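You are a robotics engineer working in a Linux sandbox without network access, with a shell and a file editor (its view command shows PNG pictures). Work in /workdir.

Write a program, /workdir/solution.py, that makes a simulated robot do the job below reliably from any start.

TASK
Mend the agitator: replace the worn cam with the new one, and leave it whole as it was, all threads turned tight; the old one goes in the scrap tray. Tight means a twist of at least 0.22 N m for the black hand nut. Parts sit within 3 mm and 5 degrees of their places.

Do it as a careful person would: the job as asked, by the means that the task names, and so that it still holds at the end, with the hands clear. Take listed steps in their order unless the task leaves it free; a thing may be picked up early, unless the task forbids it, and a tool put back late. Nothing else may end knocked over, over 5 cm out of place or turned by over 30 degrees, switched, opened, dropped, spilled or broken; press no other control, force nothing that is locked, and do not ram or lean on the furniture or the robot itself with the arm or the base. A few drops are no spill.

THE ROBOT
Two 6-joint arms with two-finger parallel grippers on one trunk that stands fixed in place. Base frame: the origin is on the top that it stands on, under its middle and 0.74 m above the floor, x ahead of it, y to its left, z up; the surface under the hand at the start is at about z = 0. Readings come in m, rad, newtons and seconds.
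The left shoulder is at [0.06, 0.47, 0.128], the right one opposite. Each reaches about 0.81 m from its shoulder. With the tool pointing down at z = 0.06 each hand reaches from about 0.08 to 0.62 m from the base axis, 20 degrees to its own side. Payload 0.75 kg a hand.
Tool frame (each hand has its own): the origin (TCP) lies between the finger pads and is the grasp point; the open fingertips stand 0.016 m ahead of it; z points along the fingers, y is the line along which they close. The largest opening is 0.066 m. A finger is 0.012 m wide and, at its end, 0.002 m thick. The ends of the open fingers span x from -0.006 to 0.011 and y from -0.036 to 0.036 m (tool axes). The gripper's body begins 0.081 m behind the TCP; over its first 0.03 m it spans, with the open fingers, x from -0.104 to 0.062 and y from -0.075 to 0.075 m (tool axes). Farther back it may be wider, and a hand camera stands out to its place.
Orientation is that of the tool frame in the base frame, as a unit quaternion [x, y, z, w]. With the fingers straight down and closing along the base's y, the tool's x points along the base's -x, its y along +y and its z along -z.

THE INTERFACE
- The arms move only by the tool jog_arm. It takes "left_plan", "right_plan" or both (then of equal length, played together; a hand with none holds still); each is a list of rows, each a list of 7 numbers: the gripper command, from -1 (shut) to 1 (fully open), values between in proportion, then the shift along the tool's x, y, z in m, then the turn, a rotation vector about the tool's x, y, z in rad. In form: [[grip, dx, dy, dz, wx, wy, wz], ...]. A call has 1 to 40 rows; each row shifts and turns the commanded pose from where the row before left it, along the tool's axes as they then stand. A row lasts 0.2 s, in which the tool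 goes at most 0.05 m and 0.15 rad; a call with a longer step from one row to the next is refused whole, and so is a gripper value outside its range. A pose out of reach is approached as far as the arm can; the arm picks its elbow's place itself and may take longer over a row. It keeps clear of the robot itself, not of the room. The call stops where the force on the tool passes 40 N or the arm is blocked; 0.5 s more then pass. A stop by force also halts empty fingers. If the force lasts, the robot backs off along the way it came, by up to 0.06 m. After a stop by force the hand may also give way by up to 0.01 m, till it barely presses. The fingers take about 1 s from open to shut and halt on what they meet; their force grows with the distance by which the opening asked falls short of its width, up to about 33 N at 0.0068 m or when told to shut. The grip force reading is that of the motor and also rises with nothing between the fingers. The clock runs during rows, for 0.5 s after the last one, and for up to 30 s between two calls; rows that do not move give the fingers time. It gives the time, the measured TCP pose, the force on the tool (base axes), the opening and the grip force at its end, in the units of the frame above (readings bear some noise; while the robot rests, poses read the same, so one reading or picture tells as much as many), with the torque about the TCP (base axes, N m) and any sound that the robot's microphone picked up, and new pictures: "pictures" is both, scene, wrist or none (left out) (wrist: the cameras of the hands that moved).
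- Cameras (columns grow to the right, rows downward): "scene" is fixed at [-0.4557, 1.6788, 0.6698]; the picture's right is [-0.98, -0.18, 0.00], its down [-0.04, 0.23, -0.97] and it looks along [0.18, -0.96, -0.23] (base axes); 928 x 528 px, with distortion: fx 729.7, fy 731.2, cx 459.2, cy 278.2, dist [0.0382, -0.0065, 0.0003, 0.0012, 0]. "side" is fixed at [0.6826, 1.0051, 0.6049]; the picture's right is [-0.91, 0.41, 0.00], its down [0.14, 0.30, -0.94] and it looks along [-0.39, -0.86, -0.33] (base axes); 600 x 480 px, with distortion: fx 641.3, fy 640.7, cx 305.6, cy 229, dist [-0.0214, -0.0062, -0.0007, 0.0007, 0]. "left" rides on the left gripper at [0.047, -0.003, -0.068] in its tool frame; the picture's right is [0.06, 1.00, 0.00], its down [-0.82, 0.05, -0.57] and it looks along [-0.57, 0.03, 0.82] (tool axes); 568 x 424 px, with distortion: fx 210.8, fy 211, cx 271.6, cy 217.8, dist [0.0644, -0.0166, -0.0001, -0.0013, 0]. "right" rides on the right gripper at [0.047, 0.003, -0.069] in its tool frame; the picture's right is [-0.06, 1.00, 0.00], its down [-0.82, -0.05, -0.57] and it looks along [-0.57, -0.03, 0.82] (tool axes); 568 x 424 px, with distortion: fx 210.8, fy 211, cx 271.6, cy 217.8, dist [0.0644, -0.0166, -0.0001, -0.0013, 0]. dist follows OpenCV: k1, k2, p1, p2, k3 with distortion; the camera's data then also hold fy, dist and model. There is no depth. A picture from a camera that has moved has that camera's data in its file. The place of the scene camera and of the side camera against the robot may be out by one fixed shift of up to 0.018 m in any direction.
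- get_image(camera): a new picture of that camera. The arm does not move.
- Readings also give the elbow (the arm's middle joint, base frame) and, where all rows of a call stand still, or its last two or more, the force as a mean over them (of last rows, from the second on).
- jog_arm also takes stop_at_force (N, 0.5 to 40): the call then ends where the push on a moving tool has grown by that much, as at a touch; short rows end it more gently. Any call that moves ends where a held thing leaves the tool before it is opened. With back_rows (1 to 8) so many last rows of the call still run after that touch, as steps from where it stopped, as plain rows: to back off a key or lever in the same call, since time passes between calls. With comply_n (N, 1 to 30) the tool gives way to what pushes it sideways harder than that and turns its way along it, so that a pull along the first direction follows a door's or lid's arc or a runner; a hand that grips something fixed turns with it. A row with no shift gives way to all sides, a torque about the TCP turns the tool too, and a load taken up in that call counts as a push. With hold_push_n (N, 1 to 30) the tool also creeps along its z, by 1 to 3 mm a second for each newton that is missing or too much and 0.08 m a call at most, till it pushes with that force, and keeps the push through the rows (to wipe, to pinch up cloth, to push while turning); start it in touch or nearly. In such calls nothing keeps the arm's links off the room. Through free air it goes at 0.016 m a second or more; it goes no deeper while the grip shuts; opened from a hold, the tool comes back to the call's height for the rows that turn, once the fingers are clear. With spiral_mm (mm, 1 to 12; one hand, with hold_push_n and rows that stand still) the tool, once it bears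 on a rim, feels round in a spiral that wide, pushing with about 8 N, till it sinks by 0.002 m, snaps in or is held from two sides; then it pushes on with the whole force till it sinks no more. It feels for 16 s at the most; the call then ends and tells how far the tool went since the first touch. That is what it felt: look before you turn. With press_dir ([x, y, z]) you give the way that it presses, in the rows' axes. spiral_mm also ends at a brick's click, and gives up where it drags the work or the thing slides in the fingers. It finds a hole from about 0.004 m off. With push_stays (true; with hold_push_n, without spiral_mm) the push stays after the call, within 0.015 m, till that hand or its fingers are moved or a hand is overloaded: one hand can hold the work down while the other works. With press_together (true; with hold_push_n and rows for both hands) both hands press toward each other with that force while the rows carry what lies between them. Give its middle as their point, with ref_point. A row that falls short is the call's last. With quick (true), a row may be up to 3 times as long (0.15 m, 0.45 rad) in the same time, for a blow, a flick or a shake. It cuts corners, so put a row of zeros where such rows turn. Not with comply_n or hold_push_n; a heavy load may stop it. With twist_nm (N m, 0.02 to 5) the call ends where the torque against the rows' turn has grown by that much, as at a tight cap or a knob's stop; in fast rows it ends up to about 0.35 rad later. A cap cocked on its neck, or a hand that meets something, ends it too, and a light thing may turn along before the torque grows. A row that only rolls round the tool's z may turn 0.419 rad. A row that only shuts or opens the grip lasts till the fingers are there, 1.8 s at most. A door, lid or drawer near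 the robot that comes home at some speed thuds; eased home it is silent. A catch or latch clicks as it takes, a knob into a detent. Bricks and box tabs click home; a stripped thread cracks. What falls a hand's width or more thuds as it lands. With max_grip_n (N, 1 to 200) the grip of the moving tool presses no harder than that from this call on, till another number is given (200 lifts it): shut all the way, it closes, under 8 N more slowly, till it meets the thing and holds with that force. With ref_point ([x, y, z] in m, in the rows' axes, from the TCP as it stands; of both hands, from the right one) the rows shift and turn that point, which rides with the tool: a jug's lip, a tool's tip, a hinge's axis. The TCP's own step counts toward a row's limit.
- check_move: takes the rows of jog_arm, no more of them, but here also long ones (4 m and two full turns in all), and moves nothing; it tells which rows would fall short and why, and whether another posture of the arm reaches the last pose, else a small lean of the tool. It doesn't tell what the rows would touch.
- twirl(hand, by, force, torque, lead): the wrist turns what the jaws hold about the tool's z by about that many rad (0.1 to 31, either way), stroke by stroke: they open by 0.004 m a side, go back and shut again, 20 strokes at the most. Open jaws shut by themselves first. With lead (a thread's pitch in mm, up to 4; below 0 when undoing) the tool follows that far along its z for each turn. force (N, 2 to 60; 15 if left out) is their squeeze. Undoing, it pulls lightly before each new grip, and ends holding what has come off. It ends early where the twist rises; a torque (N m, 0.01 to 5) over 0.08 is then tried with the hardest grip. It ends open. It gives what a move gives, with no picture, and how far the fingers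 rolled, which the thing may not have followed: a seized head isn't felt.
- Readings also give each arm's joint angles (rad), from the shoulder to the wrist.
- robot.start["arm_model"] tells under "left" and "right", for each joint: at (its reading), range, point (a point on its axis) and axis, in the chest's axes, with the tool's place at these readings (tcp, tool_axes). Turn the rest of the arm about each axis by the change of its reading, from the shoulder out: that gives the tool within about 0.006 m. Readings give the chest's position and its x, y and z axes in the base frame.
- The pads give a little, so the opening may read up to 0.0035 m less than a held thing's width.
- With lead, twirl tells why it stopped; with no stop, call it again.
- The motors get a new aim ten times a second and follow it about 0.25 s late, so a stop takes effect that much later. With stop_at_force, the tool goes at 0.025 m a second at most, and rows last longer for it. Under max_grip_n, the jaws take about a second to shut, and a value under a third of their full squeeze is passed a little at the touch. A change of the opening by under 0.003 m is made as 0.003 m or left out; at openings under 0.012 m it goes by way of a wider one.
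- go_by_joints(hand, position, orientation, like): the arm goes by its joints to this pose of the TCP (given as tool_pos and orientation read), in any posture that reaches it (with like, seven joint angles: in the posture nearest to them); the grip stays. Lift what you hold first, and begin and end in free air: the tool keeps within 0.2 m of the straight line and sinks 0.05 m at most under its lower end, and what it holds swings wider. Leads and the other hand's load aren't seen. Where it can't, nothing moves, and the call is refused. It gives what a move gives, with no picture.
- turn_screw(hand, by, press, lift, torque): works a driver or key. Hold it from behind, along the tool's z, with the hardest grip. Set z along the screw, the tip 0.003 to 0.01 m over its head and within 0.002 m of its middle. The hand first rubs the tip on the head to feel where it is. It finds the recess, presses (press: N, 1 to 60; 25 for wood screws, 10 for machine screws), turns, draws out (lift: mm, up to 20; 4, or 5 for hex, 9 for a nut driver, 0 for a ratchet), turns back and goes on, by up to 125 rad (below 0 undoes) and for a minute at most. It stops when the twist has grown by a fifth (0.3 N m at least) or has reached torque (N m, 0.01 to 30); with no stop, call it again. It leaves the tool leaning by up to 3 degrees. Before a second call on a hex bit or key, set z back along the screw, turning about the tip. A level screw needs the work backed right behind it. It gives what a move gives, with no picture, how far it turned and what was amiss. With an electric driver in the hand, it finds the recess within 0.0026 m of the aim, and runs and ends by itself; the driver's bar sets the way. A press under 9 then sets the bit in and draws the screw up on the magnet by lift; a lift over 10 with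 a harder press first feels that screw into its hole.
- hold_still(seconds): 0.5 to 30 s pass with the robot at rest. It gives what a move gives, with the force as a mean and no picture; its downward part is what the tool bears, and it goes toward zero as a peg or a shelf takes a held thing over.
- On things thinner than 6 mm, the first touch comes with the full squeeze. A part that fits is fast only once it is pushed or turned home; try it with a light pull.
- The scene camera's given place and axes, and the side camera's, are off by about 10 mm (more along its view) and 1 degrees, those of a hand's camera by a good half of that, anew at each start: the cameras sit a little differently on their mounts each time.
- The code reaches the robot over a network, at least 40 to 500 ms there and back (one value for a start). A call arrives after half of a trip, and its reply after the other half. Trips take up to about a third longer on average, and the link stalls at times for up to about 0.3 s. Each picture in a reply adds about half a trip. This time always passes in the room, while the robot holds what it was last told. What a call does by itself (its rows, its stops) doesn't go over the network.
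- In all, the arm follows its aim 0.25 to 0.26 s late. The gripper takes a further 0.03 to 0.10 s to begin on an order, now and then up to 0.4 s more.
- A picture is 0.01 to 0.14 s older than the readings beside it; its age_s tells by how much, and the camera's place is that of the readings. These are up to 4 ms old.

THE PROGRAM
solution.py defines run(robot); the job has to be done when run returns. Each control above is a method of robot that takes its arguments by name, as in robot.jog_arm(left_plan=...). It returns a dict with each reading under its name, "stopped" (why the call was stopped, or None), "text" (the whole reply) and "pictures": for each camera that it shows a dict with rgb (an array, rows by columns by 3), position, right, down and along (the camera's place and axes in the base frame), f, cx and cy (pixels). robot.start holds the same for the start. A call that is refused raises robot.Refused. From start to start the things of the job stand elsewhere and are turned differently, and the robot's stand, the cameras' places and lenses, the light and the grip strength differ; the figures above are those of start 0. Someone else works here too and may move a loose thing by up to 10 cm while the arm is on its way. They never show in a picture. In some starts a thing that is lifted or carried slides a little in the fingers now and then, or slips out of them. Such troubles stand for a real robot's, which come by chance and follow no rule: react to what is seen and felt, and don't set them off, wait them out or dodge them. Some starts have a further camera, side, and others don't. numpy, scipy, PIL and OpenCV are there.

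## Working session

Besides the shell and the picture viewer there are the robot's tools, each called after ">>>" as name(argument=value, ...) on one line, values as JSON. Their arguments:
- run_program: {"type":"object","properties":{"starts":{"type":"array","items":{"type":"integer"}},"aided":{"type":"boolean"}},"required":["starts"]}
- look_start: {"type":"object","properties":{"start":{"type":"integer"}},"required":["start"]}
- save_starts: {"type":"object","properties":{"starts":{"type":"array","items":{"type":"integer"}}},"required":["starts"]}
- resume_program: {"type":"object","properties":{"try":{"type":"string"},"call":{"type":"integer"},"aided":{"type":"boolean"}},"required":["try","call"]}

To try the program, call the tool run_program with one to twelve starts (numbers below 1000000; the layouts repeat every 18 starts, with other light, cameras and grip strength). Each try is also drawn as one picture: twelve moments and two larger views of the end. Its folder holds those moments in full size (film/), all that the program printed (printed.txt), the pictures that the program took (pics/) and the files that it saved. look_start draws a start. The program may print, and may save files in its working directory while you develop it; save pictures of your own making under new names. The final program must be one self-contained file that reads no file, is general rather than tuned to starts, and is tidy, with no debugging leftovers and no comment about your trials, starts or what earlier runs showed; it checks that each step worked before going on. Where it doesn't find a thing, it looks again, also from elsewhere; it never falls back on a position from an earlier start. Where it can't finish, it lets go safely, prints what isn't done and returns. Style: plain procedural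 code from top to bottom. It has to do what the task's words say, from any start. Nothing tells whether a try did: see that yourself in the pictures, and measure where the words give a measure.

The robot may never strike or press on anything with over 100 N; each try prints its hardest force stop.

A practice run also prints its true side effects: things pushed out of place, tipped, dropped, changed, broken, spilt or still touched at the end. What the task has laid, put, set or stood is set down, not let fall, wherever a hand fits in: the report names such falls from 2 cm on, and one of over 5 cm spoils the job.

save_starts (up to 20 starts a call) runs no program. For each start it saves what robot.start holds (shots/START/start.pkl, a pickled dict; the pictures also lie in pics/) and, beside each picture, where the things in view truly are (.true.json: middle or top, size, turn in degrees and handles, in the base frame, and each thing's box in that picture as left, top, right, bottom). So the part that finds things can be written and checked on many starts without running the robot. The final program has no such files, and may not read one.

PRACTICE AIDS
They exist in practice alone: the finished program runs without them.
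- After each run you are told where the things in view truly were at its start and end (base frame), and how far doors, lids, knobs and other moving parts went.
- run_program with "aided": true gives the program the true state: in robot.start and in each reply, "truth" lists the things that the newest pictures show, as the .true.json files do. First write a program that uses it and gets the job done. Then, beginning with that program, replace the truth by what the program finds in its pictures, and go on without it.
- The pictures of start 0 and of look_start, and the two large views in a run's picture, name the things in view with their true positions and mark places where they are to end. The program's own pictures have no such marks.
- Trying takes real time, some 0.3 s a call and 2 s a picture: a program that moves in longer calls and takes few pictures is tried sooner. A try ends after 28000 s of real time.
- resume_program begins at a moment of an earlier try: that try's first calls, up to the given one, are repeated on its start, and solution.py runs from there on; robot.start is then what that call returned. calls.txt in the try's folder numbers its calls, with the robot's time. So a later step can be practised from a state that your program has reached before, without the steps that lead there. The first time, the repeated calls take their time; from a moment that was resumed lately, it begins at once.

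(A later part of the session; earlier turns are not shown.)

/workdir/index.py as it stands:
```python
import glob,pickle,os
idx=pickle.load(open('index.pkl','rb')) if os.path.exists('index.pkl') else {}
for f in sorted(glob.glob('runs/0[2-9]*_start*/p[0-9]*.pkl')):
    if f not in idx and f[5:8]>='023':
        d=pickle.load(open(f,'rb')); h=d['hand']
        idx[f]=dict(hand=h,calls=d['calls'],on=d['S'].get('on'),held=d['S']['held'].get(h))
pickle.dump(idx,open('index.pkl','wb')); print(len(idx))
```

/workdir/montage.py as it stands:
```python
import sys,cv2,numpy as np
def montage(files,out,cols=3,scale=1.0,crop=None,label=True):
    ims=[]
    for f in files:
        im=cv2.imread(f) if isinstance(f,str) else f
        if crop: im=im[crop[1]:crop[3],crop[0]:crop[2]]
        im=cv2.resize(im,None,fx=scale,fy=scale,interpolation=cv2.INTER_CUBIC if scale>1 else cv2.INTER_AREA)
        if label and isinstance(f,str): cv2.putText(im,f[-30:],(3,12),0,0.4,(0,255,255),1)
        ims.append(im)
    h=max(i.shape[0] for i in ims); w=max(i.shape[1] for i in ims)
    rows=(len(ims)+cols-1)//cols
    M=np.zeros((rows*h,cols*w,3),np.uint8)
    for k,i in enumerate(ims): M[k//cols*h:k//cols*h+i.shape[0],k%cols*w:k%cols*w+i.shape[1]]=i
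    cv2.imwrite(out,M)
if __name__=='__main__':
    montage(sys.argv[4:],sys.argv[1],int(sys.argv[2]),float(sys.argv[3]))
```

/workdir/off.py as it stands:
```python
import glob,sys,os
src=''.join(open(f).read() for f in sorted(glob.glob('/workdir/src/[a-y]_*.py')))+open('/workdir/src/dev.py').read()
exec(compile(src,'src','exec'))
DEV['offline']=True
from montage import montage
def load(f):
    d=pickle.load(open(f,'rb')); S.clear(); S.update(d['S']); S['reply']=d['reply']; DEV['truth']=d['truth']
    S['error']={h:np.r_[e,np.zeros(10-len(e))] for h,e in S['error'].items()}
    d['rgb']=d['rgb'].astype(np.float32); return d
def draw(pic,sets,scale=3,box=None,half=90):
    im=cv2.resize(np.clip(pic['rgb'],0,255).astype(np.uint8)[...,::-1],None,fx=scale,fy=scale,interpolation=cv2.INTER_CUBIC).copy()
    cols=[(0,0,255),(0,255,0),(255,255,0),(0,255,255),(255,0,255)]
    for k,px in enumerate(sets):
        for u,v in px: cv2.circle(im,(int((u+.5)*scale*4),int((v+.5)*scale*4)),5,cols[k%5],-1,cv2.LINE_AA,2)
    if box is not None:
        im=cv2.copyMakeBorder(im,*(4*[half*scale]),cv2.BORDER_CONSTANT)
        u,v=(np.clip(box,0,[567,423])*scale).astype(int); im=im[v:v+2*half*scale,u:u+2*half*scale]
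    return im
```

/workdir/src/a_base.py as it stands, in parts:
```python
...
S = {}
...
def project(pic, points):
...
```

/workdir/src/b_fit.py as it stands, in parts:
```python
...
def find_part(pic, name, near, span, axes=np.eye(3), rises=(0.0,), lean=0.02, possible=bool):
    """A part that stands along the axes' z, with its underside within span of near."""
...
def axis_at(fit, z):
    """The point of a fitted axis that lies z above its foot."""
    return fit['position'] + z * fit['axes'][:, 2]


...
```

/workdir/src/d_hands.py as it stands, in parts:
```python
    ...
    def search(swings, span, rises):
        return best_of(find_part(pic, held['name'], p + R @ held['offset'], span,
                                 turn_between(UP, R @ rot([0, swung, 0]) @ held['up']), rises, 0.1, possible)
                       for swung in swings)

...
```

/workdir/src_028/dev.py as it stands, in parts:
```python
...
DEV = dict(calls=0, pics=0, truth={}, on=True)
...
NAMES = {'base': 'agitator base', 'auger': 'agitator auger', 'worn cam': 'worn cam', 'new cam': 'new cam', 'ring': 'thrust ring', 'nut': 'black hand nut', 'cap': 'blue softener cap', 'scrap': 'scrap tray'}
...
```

```bash
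cd /workdir && grep -E "seated|stack |put on|\] arm|mount left|mount right" runs/029_start115/dbg.txt | cut -c1-200 | tail -42; grep -H -E "\] align " runs/029_start*/dbg.txt | cut -c10-150
```

```text
[146 277s] stack left (array([174.49,  11.8 ,   0.63]), array([0.04, 0.08]), np.float64(0.69), 164) base:[174, 13, 96] y-79 t0
[188 348s] stack right (array([180.04,   9.84,   0.86]), array([-0.03,  0.02]), np.float64(0.8), 255) base:[174, 13, 96] y-79 t0
[225 402s] ===== mount left new cam
[256 451s] stack left (array([174.2 ,  10.54,   0.91]), array([-0.02, -0.02]), np.float64(0.85), 46) base:[174, 12, 96] y-79 t0
[260 459s] stack left (array([173.93,  11.02,   0.03]), array([-0.02,  0.02]), np.float64(0.86), 95) base:[174, 12, 96] y-79 t0
[286 492s] put on new cam 125.232 new cam:[173, 12, 136] y-128 t0 | base:[174, 12, 96] y-79 t0
[297 505s] seated new cam [-0.28  0.05 -0.83] [-0.28  0.2 ] 0.664 new cam:[173, 12, 136] y-128 t0 | base:[174, 12, 96] y-79 t0
[307 523s] stack left (array([173.94,  11.33,   0.04]), array([-0.03, -0.02]), np.float64(0.77), 243) base:[174, 12, 96] y-79 t0
[335 559s] seated new cam [-0.65  0.14 -0.4 ] [-0.52  0.28] 0.656 new cam:[173, 13, 136] y-170 t0 | base:[173, 12, 96] y-79 t0
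[339 567s] ===== mount left ring
[373 628s] stack left (array([174.94,  13.01,  -0.29]), array([0.06, 0.05]), np.float64(0.69), 56) base:[174, 15, 96] y-79 t0
[377 635s] stack left (array([174.52,  13.82,   0.03]), array([-0.16,  0.15]), np.float64(0.82), 140) base:[174, 15, 96] y-79 t0
[395 658s] put on ring 147.732 ring:[174, 15, 153] y-76 t1 | base:[174, 15, 96] y-79 t0
[404 670s] seated ring [0.2  1.16 3.46] [-0.14  0.33] 0.552 ring:[174, 15, 153] y-76 t0 | base:[174, 15, 96] y-79 t0
[404 670s] TROUBLE mount left ring the ring stands too high
[424 704s] stack left (array([174.91,  14.44,   0.65]), array([ 0.01, -0.02]), np.float64(0.72), 170) base:[174, 15, 96] y-79 t0
[446 732s] stack left (array([175.08,  13.6 ,  -0.44]), array([-0.05,  0.03]), np.float64(0.75), 87) base:[174, 16, 96] y-79 t0
[450 740s] stack left (array([174.69,  14.49,   0.44]), array([-0.18,  0.16]), np.float64(0.81), 138) base:[174, 16, 96] y-79 t0
[452 743s] stack left (array([174.54,  14.84,   0.24]), array([-0.19,  0.11]), np.float64(0.76), 121) base:[174, 16, 96] y-79 t0
[454 751s] stack left (array([174.68,  14.55,  -0.22]), array([-0.17,  0.17]), np.float64(0.76), 122) base:[174, 16, 96] y-79 t0
[472 774s] put on ring 148.224 ring:[174, 15, 153] y-76 t1 | base:[174, 16, 96] y-79 t0
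[481 785s] seated ring [0.67 0.68 2.97] [-0.03  0.36] 0.565 ring:[175, 15, 153] y-76 t0 | base:[174, 16, 96] y-79 t0
[481 785s] TROUBLE mount left ring the ring stands too high
[501 820s] stack left (array([174.99,  14.76,   0.98]), array([ 0.03, -0.02]), np.float64(0.7), 164) base:[175, 16, 96] y-79 t0
[524 849s] stack left (array([174.98,  13.77,  -0.87]), array([0.01, 0.09]), np.float64(0.74), 84) base:[174, 16, 96] y-79 t0
[528 857s] stack left (array([174.66,  15.08,  -0.04]), array([-0.16,  0.12]), np.float64(0.82), 127) base:[174, 16, 96] y-79 t0
[530 860s] stack left (array([174.72,  14.9 ,   0.16]), array([-0.11,  0.18]), np.float64(0.81), 122) base:[174, 16, 96] y-79 t0
[547 882s] put on ring 147.888 ring:[174, 15, 154] y-76 t3 | base:[174, 16, 96] y-79 t0
[556 894s] seated ring [0.22 0.63 2.84] [0.12 0.11] 0.593 ring:[174, 15, 153] y-76 t0 | base:[174, 16, 96] y-79 t0
[556 894s] TROUBLE mount left ring the ring stands too high
[577 930s] stack left (array([174.59,  14.92,   0.53]), array([ 0.03, -0.08]), np.float64(0.74), 177) base:[174, 16, 96] y-79 t0
[600 959s] stack left (array([174.94,  14.73,  -0.21]), array([-0.03,  0.01]), np.float64(0.69), 59) base:[174, 16, 96] y-79 t0
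[604 967s] stack left (array([174.86,  15.46,   0.13]), array([-0.1 ,  0.08]), np.float64(0.79), 133) base:[174, 16, 96] y-79 t0
[622 989s] put on ring 147.499 ring:[174, 17, 153] y-76 t1 | base:[174, 16, 96] y-79 t0
[631 1000s] seated ring [-0.47  2.08  3.77] [ 0.06 -0.04] 0.536 ring:[174, 17, 153] y-76 t0 | base:[174, 16, 96] y-79 t0
[631 1000s] TROUBLE mount left ring the ring stands too high
[651 1035s] stack left (array([174.79,  15.78,   0.56]), array([-0.09,  0.22]), np.float64(0.68), 159) base:[174, 16, 96] y-79 t0
[674 1063s] stack left (array([174.85,  14.85,   0.08]), array([-0.02,  0.01]), np.float64(0.79), 86) base:[174, 16, 96] y-79 t0
[678 1070s] stack left (array([174.77,  15.31,   0.13]), array([-0.09,  0.09]), np.float64(0.75), 125) base:[174, 16, 96] y-79 t0
[696 1094s] put on ring 147.538 ring:[174, 16, 153] y-74 t0 | base:[174, 16, 96] y-79 t0
[705 1105s] seated ring [-0.08  2.06  3.71] [ 0.06 -0.09] 0.568 ring:[174, 16, 153] y-74 t0 | base:[174, 16, 96] y-79 t0
[705 1105s] TROUBLE mount left ring the ring stands too high
start109/dbg.txt:[299 402s] align 14.500 new cam:[244, 16, 136] y-119 t0 | base:[244, 16, 96] y-105 t0 | auger:[245, 16, 90] y-104 t0
start109/dbg.txt:[335 435s] align 1.500 new cam:[244, 15, 136] y-106 t0 | base:[244, 16, 96] y-105 t0 | auger:[245, 16, 90] y-104 t0
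start112/dbg.txt:[311 391s] align 38.000 new cam:[186, -94, 136] y-129 t0 | base:[186, -94, 96] y-90 t0 | auger:[187, -95, 90] y-90 t0
start112/dbg.txt:[349 425s] align 0.500 new cam:[187, -94, 136] y-90 t0 | base:[187, -94, 96] y-90 t0 | auger:[187, -94, 90] y-90 t0
start114/dbg.txt:[290 471s] align 12.500 new cam:[253, 9, 136] y-119 t0 | base:[252, 9, 96] y-108 t0 | auger:[253, 9, 90] y-108 t0
start114/dbg.txt:[326 515s] align -1.500 new cam:[252, 10, 136] y-106 t0 | base:[252, 9, 96] y-108 t0 | auger:[253, 9, 90] y-108 t0
start115/dbg.txt:[301 513s] align -40.500 new cam:[173, 12, 136] y-128 t0 | base:[174, 12, 96] y-79 t0 | auger:[174, 12, 90] y-78 t0
start115/dbg.txt:[338 561s] align 0.000 new cam:[173, 13, 136] y-170 t0 | base:[173, 12, 96] y-79 t0 | auger:[173, 13, 90] y-78 t0
start116/dbg.txt:[297 386s] align 25.000 new cam:[195, -48, 136] y-126 t0 | base:[195, -49, 96] y-101 t0 | auger:[195, -49, 90] y-101 t0
start116/dbg.txt:[336 419s] align -0.500 new cam:[195, -48, 136] y-101 t0 | base:[195, -49, 96] y-101 t0 | auger:[196, -49, 90] y-101 t0
start117/dbg.txt:[298 435s] align 17.000 new cam:[203, -7, 136] y-125 t0 | base:[202, -6, 96] y-107 t0 | auger:[203, -6, 90] y-107 t0
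start117/dbg.txt:[335 475s] align 0.500 new cam:[204, -6, 136] y-109 t0 | base:[203, -6, 96] y-107 t0 | auger:[204, -6, 90] y-107 t0
start120/dbg.txt:[296 492s] align 20.000 new cam:[190, -33, 136] y-128 t0 | base:[190, -33, 96] y-108 t0 | auger:[190, -33, 90] y-107 t0
start120/dbg.txt:[336 544s] align 1.000 new cam:[190, -33, 136] y-109 t0 | base:[190, -33, 96] y-108 t0 | auger:[190, -33, 90] y-107 t0
start121/dbg.txt:[292 445s] align 29.500 new cam:[260, 29, 136] y-115 t0 | base:[260, 28, 96] y-88 t0 | auger:[260, 29, 90] y-88 t0
start121/dbg.txt:[329 488s] align 1.000 new cam:[260, 28, 136] y-88 t0 | base:[260, 29, 96] y-88 t0 | auger:[260, 29, 90] y-88 t0
start123/dbg.txt:[301 456s] align -17.000 new cam:[235, -32, 136] y-123 t0 | base:[234, -31, 96] y-139 t0 | auger:[235, -31, 90] y-139 t0
start123/dbg.txt:[337 496s] align 4.000 new cam:[235, -30, 136] y-143 t0 | base:[234, -31, 96] y-139 t0 | auger:[235, -31, 90] y-139 t0
start123/dbg.txt:[374 536s] align 5.000 new cam:[234, -31, 136] y-144 t0 | base:[234, -31, 96] y-139 t0 | auger:[235, -31, 90] y-139 t0
start123/dbg.txt:[412 578s] align -2.000 new cam:[234, -32, 136] y-138 t0 | base:[234, -31, 96] y-139 t0 | auger:[234, -32, 90] y-139 t0
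start124/dbg.txt:[297 439s] align 15.500 new cam:[209, 7, 136] y-123 t0 | base:[208, 7, 96] y-108 t0 | auger:[208, 6, 90] y-108 t0
start124/dbg.txt:[333 478s] align 2.500 new cam:[209, 7, 136] y-111 t0 | base:[208, 7, 96] y-108 t0 | auger:[208, 6, 90] y-108 t0
start124/dbg.txt:[369 518s] align -0.500 new cam:[208, 8, 136] y-108 t0 | base:[208, 7, 96] y-108 t0 | auger:[208, 7, 90] y-108 t0
start131/dbg.txt:[287 390s] align -39.000 new cam:[179, -115, 136] y-129 t0 | base:[179, -114, 96] y-78 t0 | auger:[180, -114, 90] y-79 t0
start131/dbg.txt:[324 426s] align 1.500 new cam:[178, -114, 136] y-170 t0 | base:[179, -114, 96] y-78 t0 | auger:[179, -114, 90] y-79 t0
```

```bash
cd /workdir && python3 index.py; python3 - <<'EOF'
import re,glob,numpy as np
np.set_printoptions(precision=2,suppress=True,linewidth=200)
D={}
for f in sorted(glob.glob('runs/02[5689]_start*/dbg.txt')):
    for l in open(f):
        m=re.search(r'seated (new cam|ring|nut|cap) \[([^\]]*)\] \[[^\]]*\] (\S+)',l)
        if m: D.setdefault('seen '+m.group(1),[]).append(float(m.group(2).split()[2]))
        m=re.search(r'put on (new cam|ring|nut|cap) (\S+)',l)
        if m: D.setdefault('felt '+m.group(1),[]).append(float(m.group(2)))
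for k,v in D.items(): v=np.sort(v); print(k,len(v),v[:3],np.median(v).round(2),v[-9:])
EOF
cat > t37.py <<'EOF'
exec(open('off.py').read())
idx=pickle.load(open('index.pkl','rb'))
for run in ('029_start123','029_start124','029_start121'):
    last=None; print(run)
    for f in sorted(idx):
        if run in f and idx[f]['on'][:1]==['new cam']:
            load(f); t=DEV['truth']; v=[t[NAMES[n]]['yaw'] for n in ('base','auger','new cam','ring')]
            if v[:3]!=last: print('  ',idx[f]['calls'],idx[f]['on'],idx[f]['held'] and idx[f]['held']['name'],v)
            last=v[:3]
ims=[]
for f in sorted(idx):
    if '029_start115' in f and idx[f]['calls'] in (404,631,413):
        pic=load(f); st=S['stack']['left']; fit=find_part(pic,'ring',axis_at(st,.147),.012,st['axes'],(0,.008))
        X=fit['edges'][0]@fit['axes'].T+fit['position']; print((fit['position']-axis_at(st,.147))*1e3)
        ims.append(draw(pic,[project(pic,X)],scale=5,box=project(pic,axis_at(fit,.011)),half=60))
montage(ims,'v/a.png',3,1)
EOF
python3 t37.py; for s in 123 124; do awk '/===== mount .* ring/{f=1} /===== mount .* nut/{f=0} f' runs/029_start$s/dbg.txt | grep -v -E "settle|head pan" | tail -24 | head -17 | cut -c1-220; done
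```

```text
4958
felt new cam 46 [122.4  122.69 122.78] 124.9 [125.44 125.47 125.59 125.66 125.7  125.81 126.48 126.81 136.9 ]
seen new cam 81 [-1.51 -1.33 -1.28] -0.5 [0.24 0.26 0.35 0.36 0.43 0.44 0.47 1.11 1.13]
felt ring 49 [143.77 146.53 146.66] 147.56 [147.96 147.99 148.09 148.1  148.2  148.22 148.43 148.54 148.63]
seen ring 49 [-0.52 -0.39 -0.31] 0.55 [1.24 1.26 1.38 1.51 2.84 2.97 3.46 3.71 3.77]
felt nut 44 [165.47 165.58 165.65] 166.67 [167.03 167.06 167.07 167.16 167.29 167.29 167.35 167.38 167.44]
seen nut 44 [-0.8  -0.57 -0.19] 0.48 [0.94 0.96 0.97 0.97 0.98 0.98 1.01 1.11 1.52]
felt cap 44 [182.24 182.27 182.33] 183.3 [183.81 183.83 183.97 183.97 183.98 183.98 184.02 184.08 184.16]
seen cap 44 [-0.01  0.1   0.15] 0.92 [1.17 1.28 1.28 1.29 1.32 1.37 1.38 1.4  1.52]
029_start123
   297 ['new cam'] None [-139.0, -139.0, -123.0, -124.0]
   334 ['new cam'] None [-139.0, -139.0, -143.0, -124.0]
   371 ['new cam'] None [-139.0, -139.0, -144.0, -124.0]
   409 ['new cam'] None [-139.0, -139.0, -138.0, -124.0]
   427 ['new cam'] None [-139.0, -137.0, -136.0, -124.0]
   480 ['new cam', 'ring'] None [-139.0, -137.0, -131.0, -142.0]
029_start124
   293 ['new cam'] None [-108.0, -108.0, -123.0, -123.0]
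   330 ['new cam'] None [-108.0, -108.0, -111.0, -123.0]
   366 ['new cam'] None [-108.0, -108.0, -108.0, -123.0]
   384 ['new cam'] None [-108.0, -108.0, -115.0, -123.0]
   402 ['new cam'] ring [-108.0, -109.0, -115.0, -123.0]
   538 ['new cam', 'ring', 'nut'] None [-109.0, -109.0, -115.0, -109.0]
029_start121
   288 ['new cam'] None [-88.0, -88.0, -115.0, -113.0]
   326 ['new cam'] None [-88.0, -88.0, -88.0, -113.0]
   344 ['new cam'] None [-87.0, -86.0, -87.0, -113.0]
   370 ['new cam'] ring [-87.0, -86.0, -85.0, -88.0]
   405 ['new cam', 'ring'] None [-87.0, -86.0, -84.0, -88.0]
   500 ['new cam', 'ring', 'nut'] None [-88.0, -86.0, -84.0, -88.0]
   567 ['new cam', 'ring', 'nut'] None [-87.0, -85.0, -84.0, -88.0]
   621 ['new cam', 'ring', 'nut', 'cap'] None [-87.0, -85.0, -83.0, -87.0]
[0.2  1.16 3.46]
[ 0.1  -0.69  0.43]
[-0.47  2.08  3.77]
[455 648s]      creep 200.3 [1.89 0.24] lag 2.4 [1.34 0.23] Fz 1.500
[456 650s]      creep 194.1 [-0.02  0.27] lag 0.0 [1.82 0.14] Fz 2.100
[457 650s]      creep 188.5 [0.   0.14] lag 0.0 [1.91 0.2 ] Fz 1.900
[458 652s]      creep 183.2 [-0.16 -0.63] lag 0.0 [1.88 0.45] Fz 1.900
[459 653s]      creep 177.6 [-1.11 -0.65] lag 0.0 [2.04 0.41] Fz 2.600
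[460 654s]      creep 173.9 [-0.63 -0.32] lag 0.0 [1.69 0.32] Fz 1.400
[461 655s]      creep 167.5 [-1.41 -0.14] lag 0.0 [1.59 0.25] Fz 1.200
[462 656s]      creep 163.2 [-0.3  -0.08] lag 0.0 [1.24 0.14] Fz 1.900
[463 657s]      creep 161.1 [0.   0.12] lag 0.0 [1.24 0.14] Fz 1.800
[464 658s]      creep 158.9 [0.26 0.23] lag 0.0 [1.24 0.14] Fz 1.200
[465 659s]      creep 156.6 [0.51 0.14] lag 0.0 [1.08 0.17] Fz 2.300
[466 660s]      creep 152.4 [-0.38  0.04] lag 0.0 [1.34 0.21] Fz 1.200
[467 661s]      creep 150.2 [-0.26  0.25] lag 0.0 [1.24 0.14] Fz 1.600
[468 662s]      creep 148.2 [-0.04  0.26] lag 0.0 [1.24 0.14] Fz 1.500
[469 663s]      creep 147.6 [0.3  0.26] lag 2.4 [0.92 0.2 ] Fz 4.100
[470 664s]      creep 147.4 [0.18 0.27] lag 5.1 [0.35 0.23] Fz 5.300
[470 664s] put on ring 147.383 ring:[236, -34, 153] y-142 t0 | base:[236, -35, 96] y-139 t0
[408 583s] stack left (array([203.67,   6.54,   0.2 ]), array([-0.1 , -0.02]), np.float64(0.79), 139) base:[209, 9, 96] y-108 t0
[408 583s] line up 201.747 [-1.67  0.83 -0.  ] 0.490
[411 586s]      creep 199.9 [0.15 0.62] lag 2.8 [ 2.05 -1.23] Fz 2.900
[412 588s]      creep 192.1 [-0.34  0.39] lag 0.0 [ 2.22 -1.22] Fz 2.900
[413 588s]      creep 189.0 [ 0.56 -0.34] lag 0.0 [ 2.05 -1.26] Fz 2.500
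[414 590s]      creep 182.3 [-0.04 -0.45] lag 0.0 [ 2.21 -1.24] Fz 3.300
[415 590s]      creep 178.1 [ 0.34 -0.07] lag 0.0 [ 2.21 -1.24] Fz 1.600
[416 592s]      creep 172.9 [-0.68 -0.01] lag 0.0 [ 2.21 -1.25] Fz 2.800
[417 592s]      creep 168.9 [ 0.11 -0.05] lag 0.0 [ 2.05 -1.28] Fz 2.700
[418 594s]      creep 161.7 [-0.56  0.03] lag 0.0 [ 2.21 -1.26] Fz 1.800
[419 595s]      creep 159.2 [-0.46 -0.98] lag 0.0 [ 2.21 -1.26] Fz 1.800
[420 596s]      creep 157.1 [-0.01 -0.93] lag 0.0 [ 2.05 -1.29] Fz 2.300
[421 597s]      creep 153.2 [-0.33  0.02] lag 0.0 [ 1.85 -1.56] Fz 1.700
[422 598s]      creep 151.0 [-0.39 -0.19] lag 0.0 [ 1.85 -1.57] Fz 1.400
[423 599s]      creep 147.8 [-0.54 -0.12] lag 0.0 [ 1.85 -1.57] Fz 1.600
[424 600s]      creep 147.4 [-0.26 -0.03] lag 2.6 [ 1.53 -1.63] Fz 3.500
[425 601s]      creep 147.4 [-0.13 -0.23] lag 5.6 [ 1.28 -1.59] Fz 5.800
```

View /workdir/v/a.png

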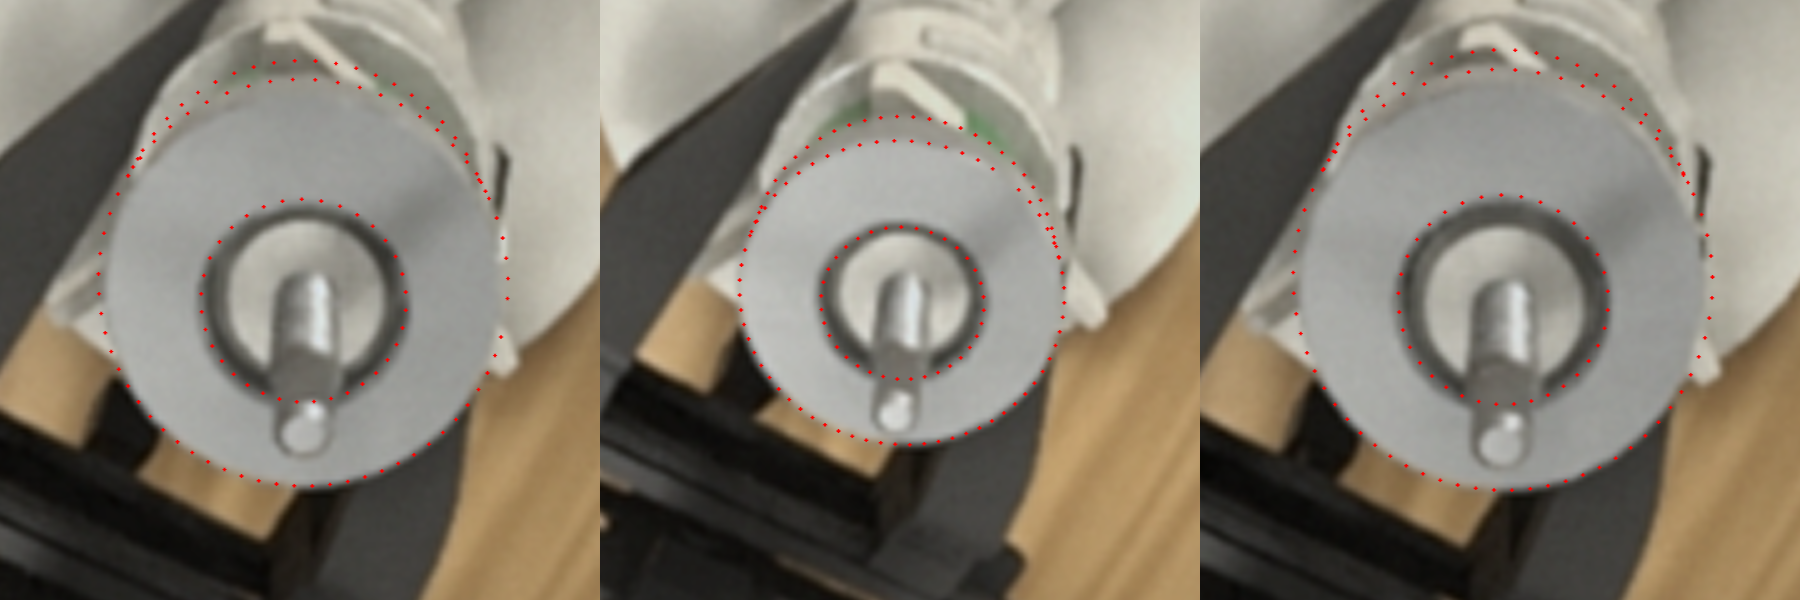

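```bash
cd /workdir && wc -l src/*.py && cat mk.sh final.sh
```

```text
  486 src/a_base.py
  415 src/b_fit.py
  172 src/c_survey.py
  584 src/d_hands.py
   49 src/dev.py
  181 src/e_job.py
 1887 total
#!/bin/bash
# mk.sh script.py : dev build
cd /workdir; cat src/[a-y]_*.py src/dev.py $1 > solution.py; python3 -m py_compile solution.py
#!/bin/bash
# final build: no dev lines
cd /workdir; cat src/[a-y]_*.py | grep -v '# dev$' | python3 -c "import sys,re; print(re.sub(r'\n{4,}','\n\n\n',sys.stdin.read()).rstrip())" > solution.py; python3 -m py_compile solution.py; wc -l solution.py
```

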